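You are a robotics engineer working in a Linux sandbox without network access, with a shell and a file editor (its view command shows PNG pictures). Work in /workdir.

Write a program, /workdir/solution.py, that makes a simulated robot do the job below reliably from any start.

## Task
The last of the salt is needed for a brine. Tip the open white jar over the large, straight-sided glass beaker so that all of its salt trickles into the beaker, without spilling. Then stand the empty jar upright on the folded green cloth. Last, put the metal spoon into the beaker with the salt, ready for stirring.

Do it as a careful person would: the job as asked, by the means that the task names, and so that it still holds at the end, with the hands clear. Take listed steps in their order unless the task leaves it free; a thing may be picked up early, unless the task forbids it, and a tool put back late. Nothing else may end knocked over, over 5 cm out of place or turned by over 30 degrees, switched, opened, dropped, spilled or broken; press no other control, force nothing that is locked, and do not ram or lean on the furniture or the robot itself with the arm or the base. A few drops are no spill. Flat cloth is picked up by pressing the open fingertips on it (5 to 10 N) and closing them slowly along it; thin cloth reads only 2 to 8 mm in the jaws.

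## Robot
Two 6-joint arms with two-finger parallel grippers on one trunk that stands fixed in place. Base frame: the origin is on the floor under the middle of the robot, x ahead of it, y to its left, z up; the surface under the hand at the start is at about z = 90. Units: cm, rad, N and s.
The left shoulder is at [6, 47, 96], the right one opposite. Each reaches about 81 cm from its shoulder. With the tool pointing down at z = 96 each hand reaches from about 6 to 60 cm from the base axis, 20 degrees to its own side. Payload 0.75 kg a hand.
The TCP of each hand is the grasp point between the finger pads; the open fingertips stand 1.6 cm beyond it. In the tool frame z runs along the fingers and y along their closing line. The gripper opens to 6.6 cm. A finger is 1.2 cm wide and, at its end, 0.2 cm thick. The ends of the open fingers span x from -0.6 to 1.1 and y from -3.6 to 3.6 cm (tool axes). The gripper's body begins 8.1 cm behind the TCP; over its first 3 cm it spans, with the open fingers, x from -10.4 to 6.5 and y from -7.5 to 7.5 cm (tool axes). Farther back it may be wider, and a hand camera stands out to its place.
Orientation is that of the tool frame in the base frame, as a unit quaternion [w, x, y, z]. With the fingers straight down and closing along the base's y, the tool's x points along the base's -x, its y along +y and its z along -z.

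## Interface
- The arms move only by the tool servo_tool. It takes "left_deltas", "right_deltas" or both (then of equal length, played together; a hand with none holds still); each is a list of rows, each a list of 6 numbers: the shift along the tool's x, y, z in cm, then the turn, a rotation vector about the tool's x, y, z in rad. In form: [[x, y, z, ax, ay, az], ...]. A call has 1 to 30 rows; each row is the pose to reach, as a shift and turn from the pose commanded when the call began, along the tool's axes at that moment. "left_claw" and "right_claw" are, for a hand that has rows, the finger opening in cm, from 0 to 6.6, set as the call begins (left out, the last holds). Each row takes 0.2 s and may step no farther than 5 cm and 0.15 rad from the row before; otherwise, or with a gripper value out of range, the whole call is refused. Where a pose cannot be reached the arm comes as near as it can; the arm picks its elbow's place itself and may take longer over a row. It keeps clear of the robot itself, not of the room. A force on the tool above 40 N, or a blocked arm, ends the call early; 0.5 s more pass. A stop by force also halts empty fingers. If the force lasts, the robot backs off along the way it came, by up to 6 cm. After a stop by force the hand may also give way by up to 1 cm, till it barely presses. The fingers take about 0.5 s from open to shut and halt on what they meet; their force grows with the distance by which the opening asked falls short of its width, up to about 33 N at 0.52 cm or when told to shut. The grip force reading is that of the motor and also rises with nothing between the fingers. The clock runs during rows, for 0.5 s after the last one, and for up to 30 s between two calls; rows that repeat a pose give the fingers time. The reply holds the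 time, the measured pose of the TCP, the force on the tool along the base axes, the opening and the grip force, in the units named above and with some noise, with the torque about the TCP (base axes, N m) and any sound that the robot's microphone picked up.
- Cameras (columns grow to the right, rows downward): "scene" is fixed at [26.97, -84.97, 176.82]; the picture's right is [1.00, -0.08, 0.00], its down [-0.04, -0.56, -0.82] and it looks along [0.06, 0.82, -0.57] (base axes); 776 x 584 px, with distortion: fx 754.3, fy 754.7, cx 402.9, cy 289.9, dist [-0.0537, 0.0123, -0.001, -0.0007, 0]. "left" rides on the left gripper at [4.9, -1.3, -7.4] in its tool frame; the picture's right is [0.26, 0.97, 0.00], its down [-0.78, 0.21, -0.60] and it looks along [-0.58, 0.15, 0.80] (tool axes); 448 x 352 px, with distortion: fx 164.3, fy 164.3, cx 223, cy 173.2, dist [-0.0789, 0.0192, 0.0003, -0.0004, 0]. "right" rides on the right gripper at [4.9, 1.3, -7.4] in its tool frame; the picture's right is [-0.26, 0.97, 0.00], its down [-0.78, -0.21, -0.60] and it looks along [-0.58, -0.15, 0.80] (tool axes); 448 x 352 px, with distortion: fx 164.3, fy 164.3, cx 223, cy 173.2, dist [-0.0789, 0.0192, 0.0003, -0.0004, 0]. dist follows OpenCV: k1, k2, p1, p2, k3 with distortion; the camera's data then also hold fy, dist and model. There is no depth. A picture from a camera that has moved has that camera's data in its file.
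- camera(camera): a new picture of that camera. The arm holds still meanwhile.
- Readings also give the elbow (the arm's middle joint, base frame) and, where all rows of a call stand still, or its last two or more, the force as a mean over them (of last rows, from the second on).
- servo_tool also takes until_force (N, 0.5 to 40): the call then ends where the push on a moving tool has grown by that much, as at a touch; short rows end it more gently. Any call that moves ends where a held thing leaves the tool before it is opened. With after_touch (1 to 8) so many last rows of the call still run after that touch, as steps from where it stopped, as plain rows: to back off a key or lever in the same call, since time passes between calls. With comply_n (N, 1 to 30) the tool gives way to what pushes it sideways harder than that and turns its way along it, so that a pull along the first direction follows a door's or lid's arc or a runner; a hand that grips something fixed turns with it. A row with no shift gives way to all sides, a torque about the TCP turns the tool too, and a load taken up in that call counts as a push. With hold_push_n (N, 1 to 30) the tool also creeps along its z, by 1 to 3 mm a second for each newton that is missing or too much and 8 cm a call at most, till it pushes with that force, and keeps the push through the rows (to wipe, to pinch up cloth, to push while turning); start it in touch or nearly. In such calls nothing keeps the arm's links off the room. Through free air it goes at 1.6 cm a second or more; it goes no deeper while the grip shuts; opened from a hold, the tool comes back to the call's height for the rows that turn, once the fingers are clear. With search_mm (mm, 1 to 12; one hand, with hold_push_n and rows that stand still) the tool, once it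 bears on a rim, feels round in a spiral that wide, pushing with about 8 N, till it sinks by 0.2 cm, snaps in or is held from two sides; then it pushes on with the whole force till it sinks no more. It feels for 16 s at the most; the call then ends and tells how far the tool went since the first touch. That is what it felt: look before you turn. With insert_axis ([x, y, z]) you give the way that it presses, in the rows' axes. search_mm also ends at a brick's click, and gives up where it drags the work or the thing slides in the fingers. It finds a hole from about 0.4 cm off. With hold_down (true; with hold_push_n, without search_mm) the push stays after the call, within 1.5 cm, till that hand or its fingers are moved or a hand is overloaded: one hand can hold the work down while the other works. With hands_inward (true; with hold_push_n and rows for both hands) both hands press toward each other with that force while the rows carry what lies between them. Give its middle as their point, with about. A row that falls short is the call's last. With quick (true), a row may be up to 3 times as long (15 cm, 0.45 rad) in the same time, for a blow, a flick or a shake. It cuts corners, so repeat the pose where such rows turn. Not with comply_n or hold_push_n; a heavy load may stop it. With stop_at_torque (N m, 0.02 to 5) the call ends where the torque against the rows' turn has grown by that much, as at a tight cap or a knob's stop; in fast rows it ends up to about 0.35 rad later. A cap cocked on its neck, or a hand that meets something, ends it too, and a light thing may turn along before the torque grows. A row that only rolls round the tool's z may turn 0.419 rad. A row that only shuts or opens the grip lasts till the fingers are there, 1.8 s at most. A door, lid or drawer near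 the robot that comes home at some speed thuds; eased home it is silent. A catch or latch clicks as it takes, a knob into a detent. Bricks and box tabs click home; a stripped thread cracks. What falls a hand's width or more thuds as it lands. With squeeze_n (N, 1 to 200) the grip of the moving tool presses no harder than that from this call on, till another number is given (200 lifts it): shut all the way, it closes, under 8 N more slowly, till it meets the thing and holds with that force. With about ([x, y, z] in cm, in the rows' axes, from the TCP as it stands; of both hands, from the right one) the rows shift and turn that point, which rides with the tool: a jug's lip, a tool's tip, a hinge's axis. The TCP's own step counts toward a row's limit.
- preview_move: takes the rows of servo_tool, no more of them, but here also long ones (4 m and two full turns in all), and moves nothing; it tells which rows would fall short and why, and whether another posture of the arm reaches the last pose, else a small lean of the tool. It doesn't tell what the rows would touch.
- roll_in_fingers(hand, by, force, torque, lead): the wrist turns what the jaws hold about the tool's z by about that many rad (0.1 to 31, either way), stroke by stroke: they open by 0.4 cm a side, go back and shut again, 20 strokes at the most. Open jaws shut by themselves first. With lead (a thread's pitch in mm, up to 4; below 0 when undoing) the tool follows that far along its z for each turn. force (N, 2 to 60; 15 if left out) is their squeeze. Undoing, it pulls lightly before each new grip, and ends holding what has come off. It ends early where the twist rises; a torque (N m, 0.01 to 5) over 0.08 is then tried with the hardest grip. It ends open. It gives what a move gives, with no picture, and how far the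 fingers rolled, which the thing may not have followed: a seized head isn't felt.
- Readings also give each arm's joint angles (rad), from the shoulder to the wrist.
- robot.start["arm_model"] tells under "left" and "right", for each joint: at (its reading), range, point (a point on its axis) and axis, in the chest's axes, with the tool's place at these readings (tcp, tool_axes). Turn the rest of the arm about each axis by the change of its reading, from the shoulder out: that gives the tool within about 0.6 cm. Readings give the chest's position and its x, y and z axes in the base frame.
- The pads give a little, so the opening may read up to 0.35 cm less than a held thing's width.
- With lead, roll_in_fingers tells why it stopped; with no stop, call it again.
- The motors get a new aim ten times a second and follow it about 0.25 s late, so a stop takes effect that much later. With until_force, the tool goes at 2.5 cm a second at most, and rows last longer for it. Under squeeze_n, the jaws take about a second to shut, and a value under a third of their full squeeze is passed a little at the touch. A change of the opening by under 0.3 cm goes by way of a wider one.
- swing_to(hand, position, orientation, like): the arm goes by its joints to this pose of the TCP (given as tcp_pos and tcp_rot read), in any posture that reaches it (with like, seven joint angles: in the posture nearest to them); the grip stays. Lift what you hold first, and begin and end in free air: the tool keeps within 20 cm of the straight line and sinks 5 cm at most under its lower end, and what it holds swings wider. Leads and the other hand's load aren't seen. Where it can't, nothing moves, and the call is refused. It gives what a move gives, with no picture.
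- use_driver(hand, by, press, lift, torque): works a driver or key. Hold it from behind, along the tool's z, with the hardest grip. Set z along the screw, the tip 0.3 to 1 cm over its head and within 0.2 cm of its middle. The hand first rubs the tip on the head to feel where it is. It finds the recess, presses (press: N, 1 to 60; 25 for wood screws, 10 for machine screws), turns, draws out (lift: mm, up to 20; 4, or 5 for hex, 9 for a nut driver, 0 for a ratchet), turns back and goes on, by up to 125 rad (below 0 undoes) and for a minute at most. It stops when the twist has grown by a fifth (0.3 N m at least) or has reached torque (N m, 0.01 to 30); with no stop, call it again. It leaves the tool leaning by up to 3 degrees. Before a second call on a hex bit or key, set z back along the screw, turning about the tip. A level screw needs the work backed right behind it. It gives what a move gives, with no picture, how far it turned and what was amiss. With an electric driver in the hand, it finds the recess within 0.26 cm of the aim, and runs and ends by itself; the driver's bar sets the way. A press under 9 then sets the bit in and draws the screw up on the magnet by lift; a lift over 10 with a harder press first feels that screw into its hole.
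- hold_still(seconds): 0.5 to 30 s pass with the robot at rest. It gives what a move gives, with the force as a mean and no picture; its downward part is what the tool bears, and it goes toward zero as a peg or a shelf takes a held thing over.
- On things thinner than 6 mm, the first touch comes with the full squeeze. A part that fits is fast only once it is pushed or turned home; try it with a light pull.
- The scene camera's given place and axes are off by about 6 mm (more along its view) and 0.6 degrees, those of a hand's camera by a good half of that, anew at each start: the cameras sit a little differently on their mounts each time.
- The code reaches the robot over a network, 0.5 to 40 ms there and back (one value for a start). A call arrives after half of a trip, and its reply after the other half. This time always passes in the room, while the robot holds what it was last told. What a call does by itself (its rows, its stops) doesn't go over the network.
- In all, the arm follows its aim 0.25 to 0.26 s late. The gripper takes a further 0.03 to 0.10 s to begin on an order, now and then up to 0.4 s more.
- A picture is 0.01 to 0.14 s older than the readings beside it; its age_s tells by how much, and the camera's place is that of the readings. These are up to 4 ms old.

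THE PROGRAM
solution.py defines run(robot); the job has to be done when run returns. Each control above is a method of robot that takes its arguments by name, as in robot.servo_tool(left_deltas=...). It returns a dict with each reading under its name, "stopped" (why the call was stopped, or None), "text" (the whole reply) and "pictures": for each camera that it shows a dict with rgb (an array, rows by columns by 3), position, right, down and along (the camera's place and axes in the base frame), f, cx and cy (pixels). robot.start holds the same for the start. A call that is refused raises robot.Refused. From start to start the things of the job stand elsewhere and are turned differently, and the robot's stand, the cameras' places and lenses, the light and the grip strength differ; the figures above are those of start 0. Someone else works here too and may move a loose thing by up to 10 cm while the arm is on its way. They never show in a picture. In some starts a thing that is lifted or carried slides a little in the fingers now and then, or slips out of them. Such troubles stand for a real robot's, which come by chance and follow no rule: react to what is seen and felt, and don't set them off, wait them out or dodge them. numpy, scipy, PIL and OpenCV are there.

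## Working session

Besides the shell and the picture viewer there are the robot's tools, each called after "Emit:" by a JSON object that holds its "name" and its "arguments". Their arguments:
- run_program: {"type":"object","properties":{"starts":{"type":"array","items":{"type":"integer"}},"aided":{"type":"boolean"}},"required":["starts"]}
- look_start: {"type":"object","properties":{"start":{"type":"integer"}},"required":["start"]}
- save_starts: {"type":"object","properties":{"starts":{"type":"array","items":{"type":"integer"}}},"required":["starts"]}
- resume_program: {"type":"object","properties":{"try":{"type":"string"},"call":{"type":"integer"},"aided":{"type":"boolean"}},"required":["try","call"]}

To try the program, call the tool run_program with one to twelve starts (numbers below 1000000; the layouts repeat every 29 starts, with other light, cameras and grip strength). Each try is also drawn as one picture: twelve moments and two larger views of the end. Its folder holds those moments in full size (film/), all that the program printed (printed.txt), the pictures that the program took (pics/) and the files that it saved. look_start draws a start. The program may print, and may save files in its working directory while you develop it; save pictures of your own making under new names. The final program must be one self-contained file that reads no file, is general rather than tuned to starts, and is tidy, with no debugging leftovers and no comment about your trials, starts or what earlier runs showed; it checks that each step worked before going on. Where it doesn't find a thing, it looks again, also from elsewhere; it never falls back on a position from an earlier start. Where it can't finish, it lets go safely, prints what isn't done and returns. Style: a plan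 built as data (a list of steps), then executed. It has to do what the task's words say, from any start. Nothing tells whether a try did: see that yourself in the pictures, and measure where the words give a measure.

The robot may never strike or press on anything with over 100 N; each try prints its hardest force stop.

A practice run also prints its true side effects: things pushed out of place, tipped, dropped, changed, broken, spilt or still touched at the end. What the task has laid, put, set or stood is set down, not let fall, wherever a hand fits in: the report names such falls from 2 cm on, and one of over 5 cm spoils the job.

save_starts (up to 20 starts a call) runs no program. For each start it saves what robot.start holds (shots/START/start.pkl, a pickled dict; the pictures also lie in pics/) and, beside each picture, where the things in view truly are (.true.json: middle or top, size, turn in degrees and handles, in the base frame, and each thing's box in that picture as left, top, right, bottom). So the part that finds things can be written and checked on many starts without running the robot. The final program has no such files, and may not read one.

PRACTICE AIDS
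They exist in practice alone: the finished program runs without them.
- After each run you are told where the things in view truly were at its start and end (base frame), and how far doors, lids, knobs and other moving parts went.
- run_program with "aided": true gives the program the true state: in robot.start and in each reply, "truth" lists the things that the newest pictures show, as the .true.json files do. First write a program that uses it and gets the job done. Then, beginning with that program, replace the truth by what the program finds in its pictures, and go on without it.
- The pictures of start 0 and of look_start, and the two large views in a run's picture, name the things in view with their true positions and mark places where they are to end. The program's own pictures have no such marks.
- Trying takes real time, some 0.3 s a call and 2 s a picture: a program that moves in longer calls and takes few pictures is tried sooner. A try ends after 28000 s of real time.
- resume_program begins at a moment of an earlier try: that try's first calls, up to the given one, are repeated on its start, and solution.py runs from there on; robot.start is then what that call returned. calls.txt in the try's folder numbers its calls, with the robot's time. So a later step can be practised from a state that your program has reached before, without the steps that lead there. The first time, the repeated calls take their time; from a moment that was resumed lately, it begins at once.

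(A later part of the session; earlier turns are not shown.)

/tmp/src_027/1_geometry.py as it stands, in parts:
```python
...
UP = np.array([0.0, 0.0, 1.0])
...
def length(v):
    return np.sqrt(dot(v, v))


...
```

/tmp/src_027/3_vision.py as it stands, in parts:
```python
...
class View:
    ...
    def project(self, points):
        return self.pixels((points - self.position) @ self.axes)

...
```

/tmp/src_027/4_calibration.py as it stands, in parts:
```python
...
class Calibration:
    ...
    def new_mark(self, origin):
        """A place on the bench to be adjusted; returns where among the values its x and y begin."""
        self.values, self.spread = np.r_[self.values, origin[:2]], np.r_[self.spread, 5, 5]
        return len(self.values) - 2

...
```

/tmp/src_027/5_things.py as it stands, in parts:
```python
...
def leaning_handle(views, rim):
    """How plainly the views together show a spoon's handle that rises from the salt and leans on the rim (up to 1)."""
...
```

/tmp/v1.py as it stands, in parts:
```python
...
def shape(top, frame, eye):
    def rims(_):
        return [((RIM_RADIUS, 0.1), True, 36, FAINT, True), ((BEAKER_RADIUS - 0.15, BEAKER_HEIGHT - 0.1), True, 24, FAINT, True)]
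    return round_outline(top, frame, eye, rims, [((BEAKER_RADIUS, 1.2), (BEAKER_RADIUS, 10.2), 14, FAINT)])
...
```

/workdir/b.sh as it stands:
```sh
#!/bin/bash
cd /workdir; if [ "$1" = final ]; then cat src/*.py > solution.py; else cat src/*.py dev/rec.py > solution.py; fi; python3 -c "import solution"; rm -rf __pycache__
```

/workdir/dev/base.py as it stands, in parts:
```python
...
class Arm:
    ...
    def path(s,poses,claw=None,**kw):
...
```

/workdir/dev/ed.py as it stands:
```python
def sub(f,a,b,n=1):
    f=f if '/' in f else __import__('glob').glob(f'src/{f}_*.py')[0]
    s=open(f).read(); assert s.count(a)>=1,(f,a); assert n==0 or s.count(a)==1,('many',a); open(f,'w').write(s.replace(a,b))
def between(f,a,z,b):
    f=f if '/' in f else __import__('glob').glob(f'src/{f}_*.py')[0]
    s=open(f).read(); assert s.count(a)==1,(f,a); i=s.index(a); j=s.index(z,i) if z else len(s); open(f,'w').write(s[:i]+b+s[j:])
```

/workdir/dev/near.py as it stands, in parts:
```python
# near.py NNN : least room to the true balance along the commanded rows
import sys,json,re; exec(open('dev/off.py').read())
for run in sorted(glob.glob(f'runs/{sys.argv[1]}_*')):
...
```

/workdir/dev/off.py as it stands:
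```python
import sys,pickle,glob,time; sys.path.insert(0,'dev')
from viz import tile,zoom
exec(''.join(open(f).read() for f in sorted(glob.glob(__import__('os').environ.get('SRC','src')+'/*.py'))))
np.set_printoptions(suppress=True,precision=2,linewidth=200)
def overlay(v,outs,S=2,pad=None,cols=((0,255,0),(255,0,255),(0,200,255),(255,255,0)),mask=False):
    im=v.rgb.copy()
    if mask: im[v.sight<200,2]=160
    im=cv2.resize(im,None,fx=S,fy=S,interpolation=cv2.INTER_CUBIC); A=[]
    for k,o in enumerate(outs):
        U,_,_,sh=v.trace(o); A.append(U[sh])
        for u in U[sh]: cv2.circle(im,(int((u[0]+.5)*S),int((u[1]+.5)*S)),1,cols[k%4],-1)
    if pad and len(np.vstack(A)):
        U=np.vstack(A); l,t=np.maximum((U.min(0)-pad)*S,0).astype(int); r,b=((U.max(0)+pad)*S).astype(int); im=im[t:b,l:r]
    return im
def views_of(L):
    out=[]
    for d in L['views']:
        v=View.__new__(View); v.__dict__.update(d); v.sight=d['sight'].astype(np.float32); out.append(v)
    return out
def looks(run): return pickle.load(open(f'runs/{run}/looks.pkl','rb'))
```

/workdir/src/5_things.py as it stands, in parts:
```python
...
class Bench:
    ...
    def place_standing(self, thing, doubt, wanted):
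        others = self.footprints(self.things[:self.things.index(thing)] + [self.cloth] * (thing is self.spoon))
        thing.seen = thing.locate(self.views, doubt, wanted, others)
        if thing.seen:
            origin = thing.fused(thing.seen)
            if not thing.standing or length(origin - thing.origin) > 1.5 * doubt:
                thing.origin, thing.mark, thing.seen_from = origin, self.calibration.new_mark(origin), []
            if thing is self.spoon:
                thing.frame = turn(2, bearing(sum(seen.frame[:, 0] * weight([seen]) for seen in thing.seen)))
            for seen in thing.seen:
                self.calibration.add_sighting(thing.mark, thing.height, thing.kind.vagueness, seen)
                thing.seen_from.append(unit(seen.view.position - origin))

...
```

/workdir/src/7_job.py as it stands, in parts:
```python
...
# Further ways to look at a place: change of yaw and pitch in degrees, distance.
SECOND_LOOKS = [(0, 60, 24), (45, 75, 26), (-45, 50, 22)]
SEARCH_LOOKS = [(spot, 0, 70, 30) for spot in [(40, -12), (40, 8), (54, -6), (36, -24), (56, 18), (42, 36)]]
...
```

View /workdir/pics/v.png

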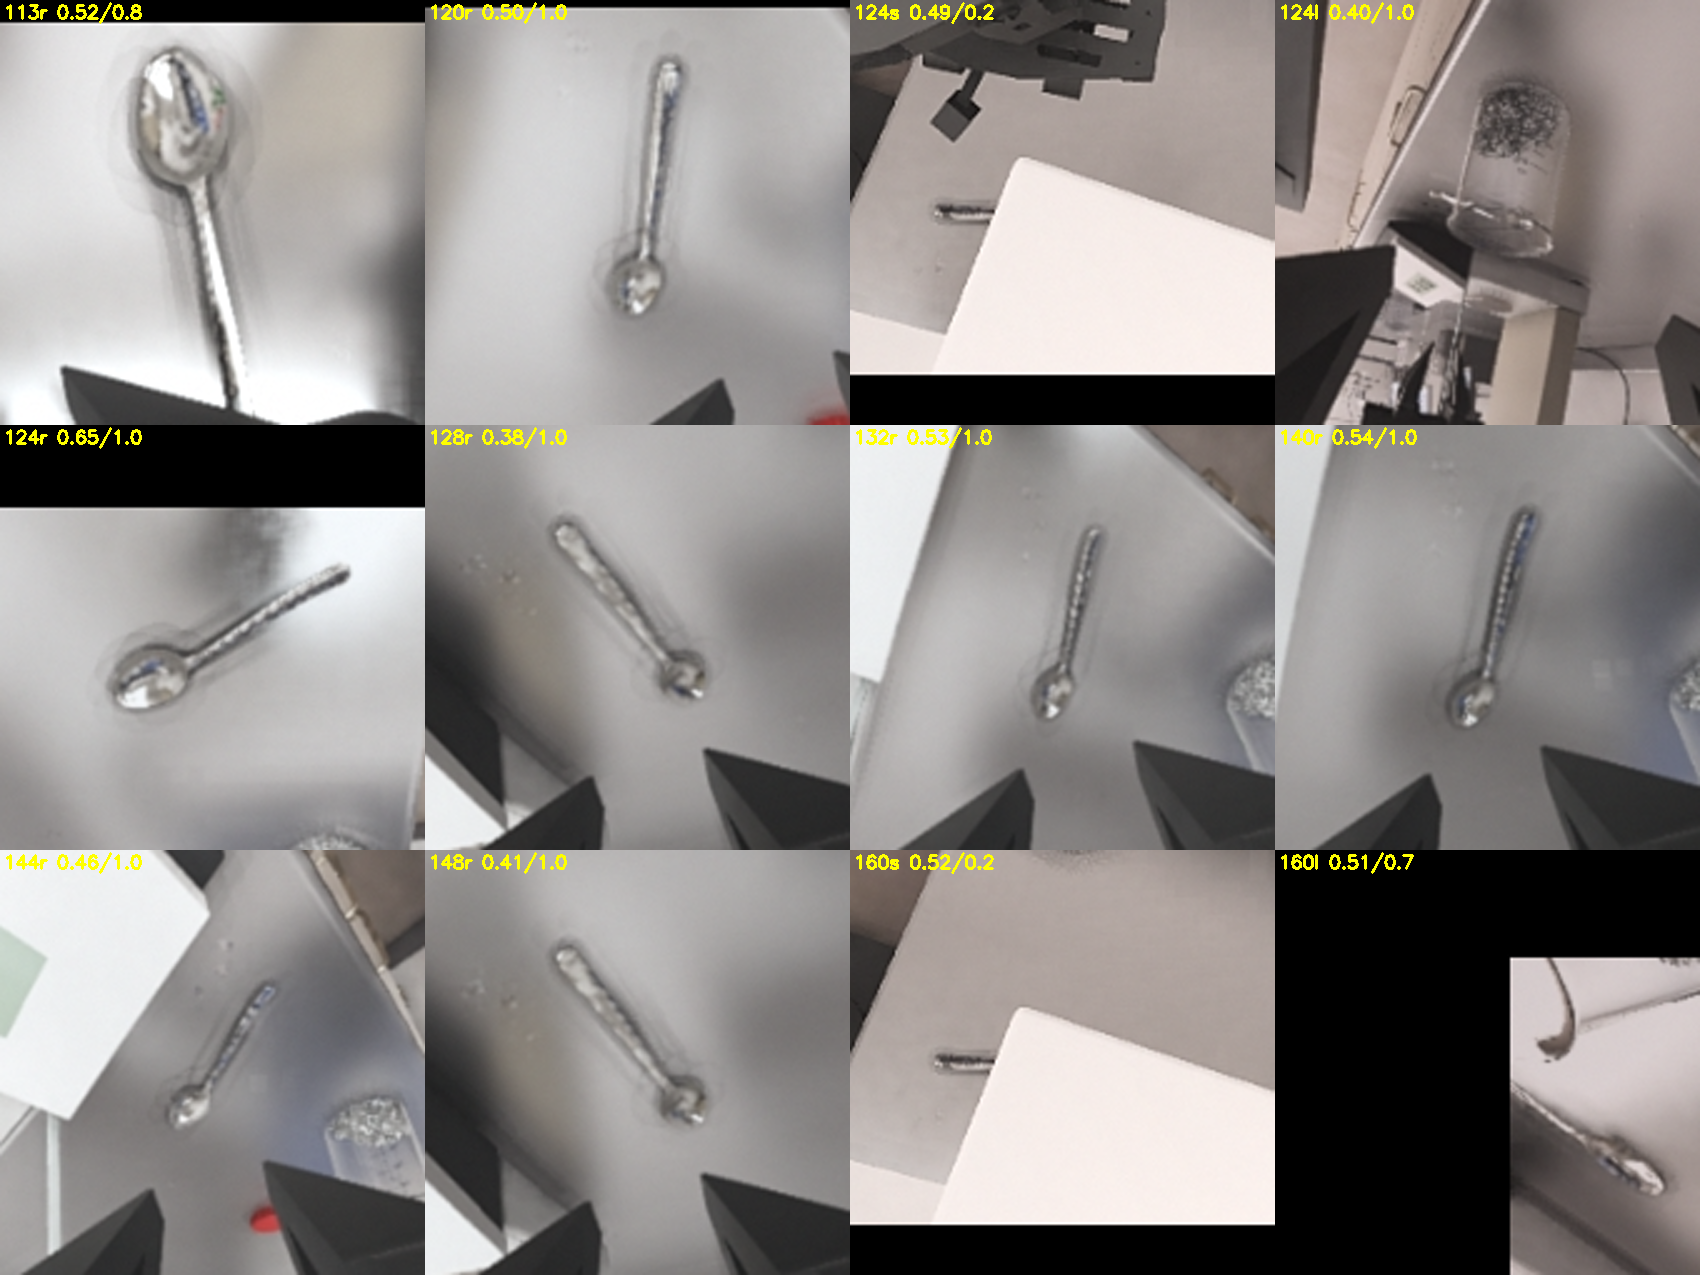

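```bash
cd /workdir && python3 - <<'E'
import sys; sys.path.insert(0,'dev')
from ed import *
sub('5','''            if not thing.standing or length(origin - thing.origin) > 1.5 * doubt:
                thing.origin, thing.mark, thing.seen_from = origin, self.calibration.new_mark(origin), []
''','''            if thing.origin is None or length(origin - thing.origin) > 1.5 * doubt:
                thing.mark, thing.seen_from = None, []
            if not thing.standing:
                thing.origin, thing.mark = origin, self.calibration.new_mark(origin)
''')
sub('7','SECOND_LOOKS = [(0, 60, 24), (45, 75, 26), (-45, 50, 22)]','SECOND_LOOKS = [(0, 60, 24), (0, 95, 22), (45, 70, 26), (-45, 50, 22)]')
E
python3 dev/replay.py runs/027_start148; cat > /tmp/t1.py <<'E'
exec(open('dev/off.py').read())
ims=[]
for run in ('027_start146','027_start148'):
  for L in looks(run)[-14:][:7:3]:
    o=L['things']['beaker'][0]; V=views_of(L)
    for v in V:
        c=v.project(o-3*UP).astype(int); R=int(10*v.focal/length(o-v.position))
        if not (0<c[0]<v.rgb.shape[1] and 0<c[1]<v.rgb.shape[0]): ims.append(np.zeros((300,300,3),np.uint8)); continue
        im=cv2.copyMakeBorder(v.rgb,200,200,200,200,cv2.BORDER_CONSTANT)[c[1]+200-R:c[1]+200+R,c[0]+200-R:c[0]+200+R]
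        im=cv2.resize(im,(300,300),interpolation=cv2.INTER_CUBIC)
        cv2.putText(im,f"{L['k']}{v.camera[0]} {leaning_handle([v],o):.2f} all {leaning_handle(V,o):.2f}",(3,18),0,.6,(255,255,0),2); ims.append(im)
cv2.imwrite('pics/v.png',np.vstack([np.hstack(ims[i:i+6]) for i in range(0,len(ims),6)])[...,::-1])
E
python3 /tmp/t1.py
```

```text
runs/027_start148 52 296 297
```

View /workdir/pics/v.png

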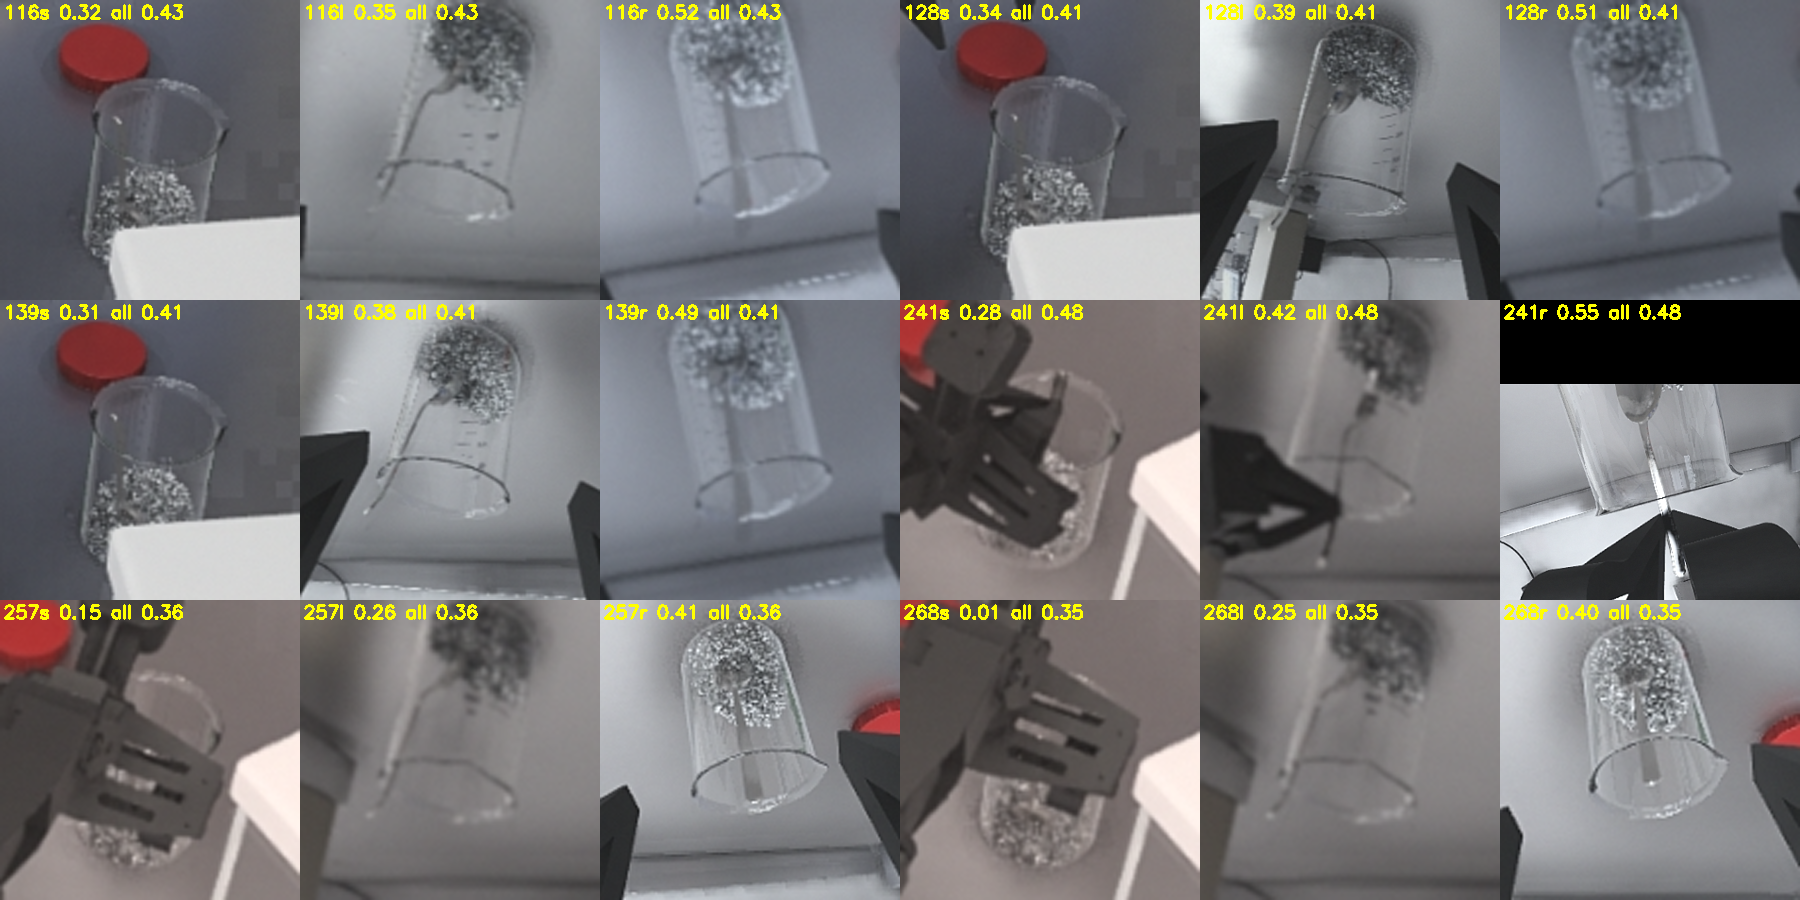

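```bash
cd /workdir && ./b.sh && timeout 200 python3 dev/mock.py "[0,5,12]" "[None]"
```

```text
(no output)
```

Emit:
{"name": "run_program", "arguments": {"starts": [155,156,157,158,159,160,161,162,163,164,165,166]}}

```text
start 155: the program ran to its end; ended at 205 s after 136 calls; force stops 0; side effects: none; picture: runs/028_start155/film.png
truly, at the start (base frame, cm): salt jar middle [39.2, 9.7, 94.1], turned -30.0 degrees; large beaker middle [56.6, 1.0, 95.6], turned -60.0 degrees; folded cleaning cloth middle [52.8, 38.8, 91.0], turned -66.0 degrees; sample spoon middle [36.6, -5.1, 90.7], turned -110.0 degrees; analytical balance door middle [38.2, -35.2, 111.8], turned to 0.0 degrees (shut 0.0, open 100.0); analytical balance tare key middle [29.0, -40.0, 95.6], slid to -0.0 (shut 0.0, open 0.2); plastic beaker middle [39.0, -73.0, 95.6], turned 100.0 degrees; analytical balance middle [43.8, -35.0, 109.2], turned 0.0 degrees; analytical balance weighing pan middle [47.0, -35.0, 97.0], slid to -0.0 (shut 0.0, open 0.1)
truly, at the end (base frame, cm): salt jar middle [52.8, 38.6, 96.2], turned 7.0 degrees; large beaker middle [56.6, 1.0, 95.6], turned -60.0 degrees; folded cleaning cloth middle [52.8, 38.8, 91.0], turned -66.0 degrees; sample spoon middle [58.6, 1.0, 97.0], turned 152.0 degrees; analytical balance door middle [38.2, -35.2, 111.8], turned to 0.0 degrees (shut 0.0, open 100.0); analytical balance middle [43.8, -35.0, 109.2], turned 0.0 degrees; analytical balance weighing pan middle [47.0, -35.0, 97.0], slid to -0.0 (shut 0.0, open 0.1); lid middle [58.4, 15.0, 90.7], turned 0.0 degrees; analytical balance tare key middle [29.0, -40.0, 95.6], slid to -0.0 (shut 0.0, open 0.2); archive drawer middle [41.5, -21.5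, 74.7], slid to 0.0 (shut 0.0, open 38.0)
truly, parts that move: analytical balance door turns from 0 (shut) to 100 (open) degrees: 0 at the start, 0 to 0 on the way, 0 at the end; analytical balance tare key slides from 0 (shut) to 2 (open) mm: -0 at the start, -0 to -0 on the way, -0 at the end; analytical balance weighing pan slides from 0 (shut) to 1 (open) mm: -0 at the start, -0 to -0 on the way, -0 at the end; archive drawer slides from 0 (shut) to 380 (open) mm: 0 at the start, 0 to 0 on the way, 0 at the end; standards drawer slides from 0 (shut) to 380 (open) mm: 0 at the start, 0 to 0 on the way, 0 at the end
Done: the salt and the spoon are in the beaker, and the jar stands on the cloth.

start 156: the program ran to its end; ended at 367 s after 258 calls; force stops 0; side effects: none; picture: runs/028_start156/film.png
truly, at the start (base frame, cm): salt jar middle [36.4, -7.3, 94.1], turned 53.0 degrees; large beaker middle [54.9, -15.4, 95.6], turned 50.0 degrees; folded cleaning cloth middle [46.4, 22.1, 91.0], turned -122.0 degrees; sample spoon middle [40.0, -26.4, 90.7], turned 0.0 degrees; analytical balance door middle [43.2, -40.2, 111.8], turned to 0.0 degrees (shut 0.0, open 100.0); analytical balance tare key middle [34.0, -45.0, 95.6], slid to -0.0 (shut 0.0, open 0.2); analytical balance middle [48.8, -40.0, 109.2], turned 0.0 degrees; analytical balance weighing pan middle [52.0, -40.0, 97.0], slid to -0.0 (shut 0.0, open 0.1); plastic beaker middle [44.0, -78.0, 95.6], turned 100.0 degrees
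truly, at the end (base frame, cm): salt jar middle [46.7, 21.6, 96.2], turned 92.0 degrees; large beaker middle [54.9, -15.4, 95.6], turned 50.0 degrees; folded cleaning cloth middle [46.4, 22.1, 91.0], turned -122.0 degrees; sample spoon middle [56.7, -14.7, 96.9], turned -141.0 degrees; analytical balance door middle [43.2, -40.2, 111.8], turned to 0.0 degrees (shut 0.0, open 100.0); analytical balance tare key middle [34.0, -45.0, 95.6], slid to -0.0 (shut 0.0, open 0.2); analytical balance middle [48.8, -40.0, 109.2], turned 0.0 degrees; analytical balance weighing pan middle [52.0, -40.0, 97.0], slid to -0.0 (shut 0.0, open 0.1); lid middle [58.0, -2.4, 90.7], turned 0.0 degrees
truly, parts that move: analytical balance door turns from 0 (shut) to 100 (open) degrees: 0 at the start, 0 to 0 on the way, 0 at the end; analytical balance tare key slides from 0 (shut) to 2 (open) mm: -0 at the start, -0 to -0 on the way, -0 at the end; analytical balance weighing pan slides from 0 (shut) to 1 (open) mm: -0 at the start, -0 to -0 on the way, -0 at the end; standards drawer slides from 0 (shut) to 380 (open) mm: 0 at the start, 0 to 0 on the way, 0 at the end; archive drawer slides from 0 (shut) to 380 (open) mm: 0 at the start, 0 to 0 on the way, 0 at the end
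To pour the salt into the beaker: the right arm did not get there: stopped in row 8 (right hand): the held thing left the tool; the commanded pose is now the measured one.
To pour the salt into the beaker: the arm has no clear way to tip the jar over the beaker.
Done: the salt and the spoon are in the beaker, and the jar stands on the cloth.

start 157: the program ran to its end; ended at 344 s after 239 calls; force stops 0; side effects: none; picture: runs/028_start157/film.png
truly, at the start (base frame, cm): salt jar middle [41.4, 7.1, 94.1], turned -165.0 degrees; large beaker middle [61.2, -6.2, 95.6], turned -87.0 degrees; folded cleaning cloth middle [59.0, 32.3, 91.0], turned 97.0 degrees; sample spoon middle [51.5, -5.5, 90.7], turned 85.0 degrees; analytical balance door middle [38.2, -40.2, 111.8], turned to 0.0 degrees (shut 0.0, open 100.0); analytical balance tare key middle [29.0, -45.0, 95.6], slid to -0.0 (shut 0.0, open 0.2); analytical balance middle [43.8, -40.0, 109.2], turned 0.0 degrees; analytical balance weighing pan middle [47.0, -40.0, 97.0], slid to -0.0 (shut 0.0, open 0.1); plastic beaker middle [39.0, -78.0, 95.6], turned 100.0 degrees; standards drawer middle [41.5, 33.3, 74.7], slid to 0.0 (shut 0.0, open 38.0)
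truly, at the end (base frame, cm): salt jar middle [58.9, 32.5, 96.2], turned -120.0 degrees; large beaker middle [61.2, -6.2, 95.6], turned -87.0 degrees; folded cleaning cloth middle [59.0, 32.3, 91.0], turned 97.0 degrees; sample spoon middle [60.3, -4.6, 96.6], turned -62.0 degrees; analytical balance door middle [38.2, -40.2, 111.8], turned to 0.0 degrees (shut 0.0, open 100.0); analytical balance middle [43.8, -40.0, 109.2], turned 0.0 degrees; lid middle [71.8, 10.0, 90.7], turned 0.0 degrees; analytical balance weighing pan middle [47.0, -40.0, 97.0], slid to -0.0 (shut 0.0, open 0.1); analytical balance tare key middle [29.0, -45.0, 95.6], slid to -0.0 (shut 0.0, open 0.2)
truly, parts that move: analytical balance door turns from 0 (shut) to 100 (open) degrees: 0 at the start, 0 to 0 on the way, 0 at the end; analytical balance tare key slides from 0 (shut) to 2 (open) mm: -0 at the start, -0 to -0 on the way, -0 at the end; analytical balance weighing pan slides from 0 (shut) to 1 (open) mm: -0 at the start, -0 to -0 on the way, -0 at the end; standards drawer slides from 0 (shut) to 380 (open) mm: 0 at the start, 0 to 0 on the way, 0 at the end; archive drawer slides from 0 (shut) to 380 (open) mm: 0 at the start, 0 to 0 on the way, 0 at the end
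To stand the jar on the cloth: the jar is no longer where it was.
To stand the jar on the cloth: the left arm did not get there: stopped in row 9 (left hand): the held thing left the tool; the commanded pose is now the measured one.
Done: the salt and the spoon are in the beaker, and the jar stands on the cloth.

start 158: the program ran to its end; ended at 356 s after 233 calls; force stops 0; side effects: none; picture: runs/028_start158/film.png
truly, at the start (base frame, cm): salt jar middle [33.7, 5.2, 94.1], turned -72.0 degrees; large beaker middle [33.8, -6.5, 95.6], turned -90.0 degrees; folded cleaning cloth middle [42.5, 29.9, 91.0], turned -92.0 degrees; sample spoon middle [47.4, -14.4, 90.7], turned 115.0 degrees; analytical balance door middle [38.2, -40.2, 111.8], turned to 0.0 degrees (shut 0.0, open 100.0); analytical balance tare key middle [29.0, -45.0, 95.6], slid to -0.0 (shut 0.0, open 0.2); analytical balance middle [43.8, -40.0, 109.2], turned 0.0 degrees; analytical balance weighing pan middle [47.0, -40.0, 97.0], slid to -0.0 (shut 0.0, open 0.1); plastic beaker middle [39.0, -78.0, 95.6], turned 100.0 degrees; standards drawer middle [41.5, 33.3, 74.7], slid to 0.0 (shut 0.0, open 38.0)
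truly, at the end (base frame, cm): salt jar middle [43.0, 29.9, 96.2], turned -3.0 degrees; large beaker middle [33.8, -6.5, 95.6], turned -90.0 degrees; folded cleaning cloth middle [42.5, 29.9, 91.0], turned -92.0 degrees; sample spoon middle [35.3, -6.0, 96.7], turned -159.0 degrees; analytical balance door middle [38.2, -40.2, 111.8], turned to 0.0 degrees (shut 0.0, open 100.0); analytical balance middle [43.8, -40.0, 109.2], turned 0.0 degrees; analytical balance weighing pan middle [47.0, -40.0, 97.0], slid to -0.0 (shut 0.0, open 0.1); lid middle [53.0, 4.3, 90.7], turned 0.0 degrees
truly, parts that move: analytical balance door turns from 0 (shut) to 100 (open) degrees: 0 at the start, 0 to 0 on the way, 0 at the end; analytical balance tare key slides from 0 (shut) to 2 (open) mm: -0 at the start, -0 to -0 on the way, -0 at the end; analytical balance weighing pan slides from 0 (shut) to 1 (open) mm: -0 at the start, -0 to -0 on the way, -0 at the end; standards drawer slides from 0 (shut) to 380 (open) mm: 0 at the start, 0 to 0 on the way, 0 at the end; archive drawer slides from 0 (shut) to 380 (open) mm: 0 at the start, 0 to 0 on the way, 0 at the end
To put the spoon into the beaker: the right arm did not get there: stopped in row 9 (right hand): the held thing left the tool; the commanded pose is now the measured one.
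To put the spoon into the beaker: the spoon has shifted in the fingers.
Done: the salt and the spoon are in the beaker, and the jar stands on the cloth.

start 159: the program ran to its end; ended at 330 s after 222 calls; force stops 0; side effects: none; picture: runs/028_start159/film.png
truly, at the start (base frame, cm): salt jar middle [32.7, 17.7, 94.1], turned -146.0 degrees; large beaker middle [59.1, -3.6, 95.6], turned -157.0 degrees; folded cleaning cloth middle [43.9, 41.6, 91.0], turned 158.0 degrees; sample spoon middle [32.8, -1.7, 90.7], turned -165.0 degrees; analytical balance door middle [38.2, -35.2, 111.8], turned to 0.0 degrees (shut 0.0, open 100.0); analytical balance tare key middle [29.0, -40.0, 95.6], slid to -0.0 (shut 0.0, open 0.2); plastic beaker middle [39.0, -73.0, 95.6], turned 100.0 degrees; analytical balance middle [43.8, -35.0, 109.2], turned 0.0 degrees; analytical balance weighing pan middle [47.0, -35.0, 97.0], slid to -0.0 (shut 0.0, open 0.1); standards drawer middle [41.5, 38.3, 74.7], slid to 0.0 (shut 0.0, open 38.0)
truly, at the end (base frame, cm): salt jar middle [43.9, 41.0, 96.2], turned -47.0 degrees; large beaker middle [59.1, -3.6, 95.6], turned -157.0 degrees; folded cleaning cloth middle [43.9, 41.6, 91.0], turned 158.0 degrees; sample spoon middle [60.5, -3.4, 96.7], turned -151.0 degrees; analytical balance door middle [38.2, -35.2, 111.8], turned to 0.0 degrees (shut 0.0, open 100.0); lid middle [57.3, 15.0, 90.7], turned 0.0 degrees; analytical balance middle [43.8, -35.0, 109.2], turned 0.0 degrees; analytical balance weighing pan middle [47.0, -35.0, 97.0], slid to -0.0 (shut 0.0, open 0.1); analytical balance tare key middle [29.0, -40.0, 95.6], slid to -0.0 (shut 0.0, open 0.2); archive drawer middle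 [41.5, -21.5, 74.7], slid to 0.0 (shut 0.0, open 38.0)
truly, parts that move: analytical balance door turns from 0 (shut) to 100 (open) degrees: 0 at the start, 0 to 0 on the way, 0 at the end; analytical balance tare key slides from 0 (shut) to 2 (open) mm: -0 at the start, -0 to -0 on the way, -0 at the end; analytical balance weighing pan slides from 0 (shut) to 1 (open) mm: -0 at the start, -0 to -0 on the way, -0 at the end; standards drawer slides from 0 (shut) to 380 (open) mm: 0 at the start, 0 to 0 on the way, 0 at the end; archive drawer slides from 0 (shut) to 380 (open) mm: 0 at the start, 0 to 0 on the way, 0 at the end
To pour the salt into the beaker: the left arm did not get there: stopped in row 8 (left hand): the held thing left the tool; the commanded pose is now the measured one.
To put the spoon into the beaker: the right arm did not get there: stopped in row 9 (right hand): the held thing left the tool; the commanded pose is now the measured one.
Done: the salt and the spoon are in the beaker, and the jar stands on the cloth.

start 160: the program ran to its end; ended at 259 s after 176 calls; force stops 0; side effects: none; picture: runs/028_start160/film.png
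truly, at the start (base frame, cm): salt jar middle [31.5, 9.9, 94.1], turned 44.0 degrees; large beaker middle [55.7, 5.8, 95.6], turned 106.0 degrees; folded cleaning cloth middle [52.2, 43.0, 91.0], turned 100.0 degrees; sample spoon middle [38.7, -11.9, 90.7], turned -68.0 degrees; analytical balance door middle [38.2, -40.2, 111.8], turned to 0.0 degrees (shut 0.0, open 100.0); analytical balance tare key middle [29.0, -45.0, 95.6], slid to -0.0 (shut 0.0, open 0.2); analytical balance middle [43.8, -40.0, 109.2], turned 0.0 degrees; analytical balance weighing pan middle [47.0, -40.0, 97.0], slid to -0.0 (shut 0.0, open 0.1); plastic beaker middle [39.0, -78.0, 95.6], turned 100.0 degrees; standards drawer middle [41.5, 33.3, 74.7], slid to 0.0 (shut 0.0, open 38.0); lid middle [53.0, 17.1, 90.7], turned 0.0 degrees
truly, at the end (base frame, cm): salt jar middle [52.0, 43.0, 96.2], turned 140.0 degrees; large beaker middle [55.7, 5.8, 95.6], turned 106.0 degrees; folded cleaning cloth middle [52.2, 43.0, 91.0], turned 100.0 degrees; sample spoon middle [57.1, 6.3, 96.9], turned -121.0 degrees; lid middle [53.0, 17.1, 90.7], turned 0.0 degrees; analytical balance door middle [38.2, -40.2, 111.8], turned to 0.0 degrees (shut 0.0, open 100.0); analytical balance middle [43.8, -40.0, 109.2], turned 0.0 degrees; analytical balance weighing pan middle [47.0, -40.0, 97.0], slid to -0.0 (shut 0.0, open 0.1); analytical balance tare key middle [29.0, -45.0, 95.6], slid to -0.0 (shut 0.0, open 0.2)
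truly, parts that move: analytical balance door turns from 0 (shut) to 100 (open) degrees: 0 at the start, 0 to 0 on the way, 0 at the end; analytical balance tare key slides from 0 (shut) to 2 (open) mm: -0 at the start, -0 to -0 on the way, -0 at the end; analytical balance weighing pan slides from 0 (shut) to 1 (open) mm: -0 at the start, -0 to -0 on the way, -0 at the end; standards drawer slides from 0 (shut) to 380 (open) mm: 0 at the start, 0 to 0 on the way, 0 at the end; archive drawer slides from 0 (shut) to 380 (open) mm: 0 at the start, 0 to 0 on the way, 0 at the end
To put the spoon into the beaker: the jaws shut to 0.0 cm, which doesn't fit the spoon.
To put the spoon into the beaker: the spoon has shifted in the fingers.
Done: the salt and the spoon are in the beaker, and the jar stands on the cloth.

start 161: the program ran to its end; ended at 329 s after 219 calls; force stops 0; side effects: none; picture: runs/028_start161/film.png
truly, at the start (base frame, cm): salt jar middle [38.6, 19.3, 94.1], turned 16.0 degrees; large beaker middle [59.1, -6.4, 95.6], turned -3.0 degrees; folded cleaning cloth middle [44.4, 38.3, 91.0], turned -3.0 degrees; sample spoon middle [43.3, -2.4, 90.7], turned 147.0 degrees; analytical balance door middle [43.2, -40.2, 111.8], turned to 0.0 degrees (shut 0.0, open 100.0); analytical balance tare key middle [34.0, -45.0, 95.6], slid to -0.0 (shut 0.0, open 0.2); analytical balance middle [48.8, -40.0, 109.2], turned 0.0 degrees; analytical balance weighing pan middle [52.0, -40.0, 97.0], slid to -0.0 (shut 0.0, open 0.1); plastic beaker middle [44.0, -78.0, 95.6], turned 100.0 degrees
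truly, at the end (base frame, cm): salt jar middle [44.4, 39.1, 96.2], turned 68.0 degrees; large beaker middle [59.1, -6.4, 95.6], turned -3.0 degrees; folded cleaning cloth middle [44.4, 38.3, 91.0], turned -3.0 degrees; sample spoon middle [60.5, -5.1, 97.0], turned -165.0 degrees; analytical balance door middle [43.2, -40.2, 111.8], turned to 0.0 degrees (shut 0.0, open 100.0); analytical balance middle [48.8, -40.0, 109.2], turned 0.0 degrees; lid middle [65.7, 10.0, 90.7], turned 0.0 degrees; analytical balance weighing pan middle [52.0, -40.0, 97.0], slid to -0.0 (shut 0.0, open 0.1); analytical balance tare key middle [34.0, -45.0, 95.6], slid to -0.0 (shut 0.0, open 0.2)
truly, parts that move: analytical balance door turns from 0 (shut) to 100 (open) degrees: 0 at the start, 0 to 0 on the way, 0 at the end; analytical balance tare key slides from 0 (shut) to 2 (open) mm: -0 at the start, -0 to -0 on the way, -0 at the end; analytical balance weighing pan slides from 0 (shut) to 1 (open) mm: -0 at the start, -0 to -0 on the way, -0 at the end; standards drawer slides from 0 (shut) to 380 (open) mm: 0 at the start, 0 to 0 on the way, 0 at the end; archive drawer slides from 0 (shut) to 380 (open) mm: 0 at the start, 0 to 0 on the way, 0 at the end
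Done: the salt and the spoon are in the beaker, and the jar stands on the cloth.

start 162: the program ran to its end; ended at 215 s after 143 calls; force stops 0; side effects: none; picture: runs/028_start162/film.png
truly, at the start (base frame, cm): salt jar middle [46.9, 18.7, 94.1], turned -155.0 degrees; large beaker middle [52.1, 3.4, 95.6], turned -42.0 degrees; folded cleaning cloth middle [41.7, 49.1, 91.0], turned 152.0 degrees; sample spoon middle [42.6, -11.2, 90.7], turned 90.0 degrees; analytical balance door middle [48.2, -35.2, 111.8], turned to 0.0 degrees (shut 0.0, open 100.0); analytical balance tare key middle [39.0, -40.0, 95.6], slid to -0.0 (shut 0.0, open 0.2); analytical balance middle [53.8, -35.0, 109.2], turned 0.0 degrees; analytical balance weighing pan middle [57.0, -35.0, 97.0], slid to -0.0 (shut 0.0, open 0.1); plastic beaker middle [49.0, -73.0, 95.6], turned 100.0 degrees
truly, at the end (base frame, cm): salt jar middle [41.8, 48.4, 96.2], turned -71.0 degrees; large beaker middle [52.1, 3.4, 95.6], turned -42.0 degrees; folded cleaning cloth middle [41.7, 49.1, 91.0], turned 152.0 degrees; sample spoon middle [52.9, 3.4, 96.5], turned -147.0 degrees; analytical balance door middle [48.2, -35.2, 111.8], turned to 0.0 degrees (shut 0.0, open 100.0); analytical balance middle [53.8, -35.0, 109.2], turned 0.0 degrees; lid middle [57.7, 15.0, 90.7], turned 0.0 degrees; analytical balance weighing pan middle [57.0, -35.0, 97.0], slid to -0.0 (shut 0.0, open 0.1)
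truly, parts that move: analytical balance door turns from 0 (shut) to 100 (open) degrees: 0 at the start, 0 to 0 on the way, 0 at the end; analytical balance tare key slides from 0 (shut) to 2 (open) mm: -0 at the start, -0 to -0 on the way, -0 at the end; analytical balance weighing pan slides from 0 (shut) to 1 (open) mm: -0 at the start, -0 to -0 on the way, -0 at the end; standards drawer slides from 0 (shut) to 380 (open) mm: 0 at the start, 0 to 0 on the way, 0 at the end; archive drawer slides from 0 (shut) to 380 (open) mm: 0 at the start, 0 to 0 on the way, 0 at the end
Done: the salt and the spoon are in the beaker, and the jar stands on the cloth.

start 163: the program ran to its end; ended at 204 s after 124 calls; force stops 0; side effects: none; picture: runs/028_start163/film.png
truly, at the start (base frame, cm): salt jar middle [30.6, 9.7, 94.1], turned 12.0 degrees; large beaker middle [46.6, 5.8, 95.6], turned 148.0 degrees; folded cleaning cloth middle [33.2, 33.4, 91.0], turned 95.0 degrees; sample spoon middle [43.6, -14.1, 90.7], turned 33.0 degrees; analytical balance door middle [38.2, -40.3, 111.8], turned to 0.0 degrees (shut 0.0, open 100.0); analytical balance tare key middle [29.0, -45.1, 95.6], slid to -0.0 (shut 0.0, open 0.2); analytical balance middle [43.8, -40.0, 109.2], turned 0.0 degrees; analytical balance weighing pan middle [47.0, -40.0, 97.0], slid to -0.0 (shut 0.0, open 0.1); plastic beaker middle [39.0, -78.0, 95.6], turned 100.0 degrees; lid middle [53.0, 20.3, 90.7], turned 0.0 degrees; standards drawer middle [41.5, 33.3, 74.7], slid to 0.0 (shut 0.0, open 38.0)
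truly, at the end (base frame, cm): salt jar middle [32.7, 33.4, 96.2], turned 63.0 degrees; large beaker middle [46.6, 5.8, 95.6], turned 148.0 degrees; folded cleaning cloth middle [33.2, 33.4, 91.0], turned 95.0 degrees; sample spoon middle [48.1, 7.2, 97.1], turned -132.0 degrees; analytical balance door middle [38.2, -40.3, 111.8], turned to 0.0 degrees (shut 0.0, open 100.0); lid middle [53.0, 20.3, 90.7], turned 0.0 degrees; analytical balance middle [43.8, -40.0, 109.2], turned 0.0 degrees; analytical balance weighing pan middle [47.0, -40.0, 97.0], slid to -0.0 (shut 0.0, open 0.1); analytical balance tare key middle [29.0, -45.1, 95.6], slid to -0.0 (shut 0.0, open 0.2)
truly, parts that move: analytical balance door turns from 0 (shut) to 100 (open) degrees: 0 at the start, 0 to 0 on the way, 0 at the end; analytical balance tare key slides from 0 (shut) to 2 (open) mm: -0 at the start, -0 to -0 on the way, -0 at the end; analytical balance weighing pan slides from 0 (shut) to 1 (open) mm: -0 at the start, -0 to -0 on the way, -0 at the end; standards drawer slides from 0 (shut) to 380 (open) mm: 0 at the start, 0 to 0 on the way, 0 at the end; archive drawer slides from 0 (shut) to 380 (open) mm: 0 at the start, 0 to 0 on the way, 0 at the end
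Done: the salt and the spoon are in the beaker, and the jar stands on the cloth.

start 164: the program ran to its end; ended at 241 s after 156 calls; force stops 0; side effects: none; picture: runs/028_start164/film.png
truly, at the start (base frame, cm): salt jar middle [46.3, 10.3, 94.1], turned -93.0 degrees; large beaker middle [39.4, -1.9, 95.6], turned -50.0 degrees; folded cleaning cloth middle [56.7, 36.5, 91.0], turned 117.0 degrees; sample spoon middle [45.0, -15.1, 90.7], turned 147.0 degrees; analytical balance door middle [48.2, -40.2, 111.8], turned to 0.0 degrees (shut 0.0, open 100.0); analytical balance tare key middle [39.0, -45.0, 95.6], slid to -0.0 (shut 0.0, open 0.2); analytical balance middle [53.8, -40.0, 109.2], turned 0.0 degrees; analytical balance weighing pan middle [57.0, -40.0, 97.0], slid to -0.0 (shut 0.0, open 0.1); plastic beaker middle [49.0, -78.0, 95.6], turned 100.0 degrees
truly, at the end (base frame, cm): salt jar middle [56.3, 36.0, 96.2], turned -57.0 degrees; large beaker middle [39.4, -1.9, 95.6], turned -50.0 degrees; folded cleaning cloth middle [56.7, 36.5, 91.0], turned 117.0 degrees; sample spoon middle [39.3, -1.4, 96.4], turned -81.0 degrees; analytical balance door middle [48.2, -40.2, 111.8], turned to 0.0 degrees (shut 0.0, open 100.0); analytical balance middle [53.8, -40.0, 109.2], turned 0.0 degrees; lid middle [59.4, 10.0, 90.7], turned 0.0 degrees; analytical balance weighing pan middle [57.0, -40.0, 97.0], slid to -0.0 (shut 0.0, open 0.1)
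truly, parts that move: analytical balance door turns from 0 (shut) to 100 (open) degrees: 0 at the start, 0 to 0 on the way, 0 at the end; analytical balance tare key slides from 0 (shut) to 2 (open) mm: -0 at the start, -0 to -0 on the way, -0 at the end; analytical balance weighing pan slides from 0 (shut) to 1 (open) mm: -0 at the start, -0 to -0 on the way, -0 at the end; standards drawer slides from 0 (shut) to 380 (open) mm: 0 at the start, 0 to 0 on the way, 0 at the end; archive drawer slides from 0 (shut) to 380 (open) mm: 0 at the start, 0 to 0 on the way, 0 at the end
To pour the salt into the beaker: the left arm did not get there: stopped in row 8 (left hand): the held thing left the tool; the commanded pose is now the measured one.
Done: the salt and the spoon are in the beaker, and the jar stands on the cloth.

start 165: the program ran to its end; ended at 257 s after 177 calls; force stops 0; side effects: none; picture: runs/028_start165/film.png
truly, at the start (base frame, cm): salt jar middle [46.4, 1.0, 94.1], turned -20.0 degrees; large beaker middle [54.9, -12.2, 95.6], turned -144.0 degrees; folded cleaning cloth middle [49.1, 18.6, 91.0], turned -97.0 degrees; sample spoon middle [35.2, -11.2, 90.7], turned 89.0 degrees; analytical balance door middle [43.2, -40.2, 111.8], turned to 0.0 degrees (shut 0.0, open 100.0); analytical balance tare key middle [34.0, -45.0, 95.6], slid to -0.0 (shut 0.0, open 0.2); analytical balance middle [48.8, -40.0, 109.2], turned 0.0 degrees; analytical balance weighing pan middle [52.0, -40.0, 97.0], slid to -0.0 (shut 0.0, open 0.1); plastic beaker middle [44.0, -78.0, 95.6], turned 100.0 degrees
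truly, at the end (base frame, cm): salt jar middle [49.2, 18.4, 96.2], turned -3.0 degrees; large beaker middle [54.9, -12.2, 95.6], turned -144.0 degrees; folded cleaning cloth middle [49.1, 18.6, 91.0], turned -97.0 degrees; sample spoon middle [56.3, -12.5, 97.0], turned -159.0 degrees; analytical balance door middle [43.2, -40.2, 111.8], turned to 0.0 degrees (shut 0.0, open 100.0); analytical balance middle [48.8, -40.0, 109.2], turned 0.0 degrees; analytical balance tare key middle [34.0, -45.0, 95.6], slid to -0.0 (shut 0.0, open 0.2); lid middle [58.0, 2.3, 90.7], turned 0.0 degrees; analytical balance weighing pan middle [52.0, -40.0, 97.0], slid to -0.0 (shut 0.0, open 0.1)
truly, parts that move: analytical balance door turns from 0 (shut) to 100 (open) degrees: 0 at the start, 0 to 0 on the way, 0 at the end; analytical balance tare key slides from 0 (shut) to 2 (open) mm: -0 at the start, -0 to -0 on the way, -0 at the end; analytical balance weighing pan slides from 0 (shut) to 1 (open) mm: -0 at the start, -0 to -0 on the way, -0 at the end; standards drawer slides from 0 (shut) to 380 (open) mm: 0 at the start, 0 to 0 on the way, 0 at the end; archive drawer slides from 0 (shut) to 380 (open) mm: 0 at the start, 0 to 0 on the way, 0 at the end
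Done: the salt and the spoon are in the beaker, and the jar stands on the cloth.

start 166: the program ran to its end; ended at 341 s after 224 calls; force stops 0; side effects: none; picture: runs/028_start166/film.png
truly, at the start (base frame, cm): salt jar middle [38.0, 19.3, 94.1], turned -57.0 degrees; large beaker middle [55.0, 14.4, 95.6], turned -166.0 degrees; folded cleaning cloth middle [55.4, 43.3, 91.0], turned 0.0 degrees; sample spoon middle [45.1, -3.5, 90.7], turned 172.0 degrees; analytical balance door middle [43.2, -40.2, 111.8], turned to 0.0 degrees (shut 0.0, open 100.0); analytical balance tare key middle [34.0, -45.0, 95.6], slid to -0.0 (shut 0.0, open 0.2); analytical balance middle [48.8, -40.0, 109.2], turned 0.0 degrees; analytical balance weighing pan middle [52.0, -40.0, 97.0], slid to -0.0 (shut 0.0, open 0.1); plastic beaker middle [44.0, -78.0, 95.6], turned 100.0 degrees; lid middle [58.0, 26.9, 90.7], turned 0.0 degrees
truly, at the end (base frame, cm): salt jar middle [55.2, 43.9, 96.2], turned 10.0 degrees; large beaker middle [55.0, 14.4, 95.6], turned -166.0 degrees; folded cleaning cloth middle [55.4, 43.3, 91.0], turned 0.0 degrees; sample spoon middle [55.7, 13.1, 96.8], turned 149.0 degrees; lid middle [58.0, 26.9, 90.7], turned 0.0 degrees; analytical balance middle [48.8, -40.0, 109.2], turned 0.0 degrees; analytical balance weighing pan middle [52.0, -40.0, 97.0], slid to -0.0 (shut 0.0, open 0.1)
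truly, parts that move: analytical balance door turns from 0 (shut) to 100 (open) degrees: 0 at the start, 0 to 0 on the way, 0 at the end; analytical balance tare key slides from 0 (shut) to 2 (open) mm: -0 at the start, -0 to -0 on the way, -0 at the end; analytical balance weighing pan slides from 0 (shut) to 1 (open) mm: -0 at the start, -0 to -0 on the way, -0 at the end; standards drawer slides from 0 (shut) to 380 (open) mm: 0 at the start, 0 to 0 on the way, 0 at the end; archive drawer slides from 0 (shut) to 380 (open) mm: 0 at the start, 0 to 0 on the way, 0 at the end
To put the spoon into the beaker: the spoon or the beaker is no longer where it was.
Done: the salt and the spoon are in the beaker, and the jar stands on the cloth.
```

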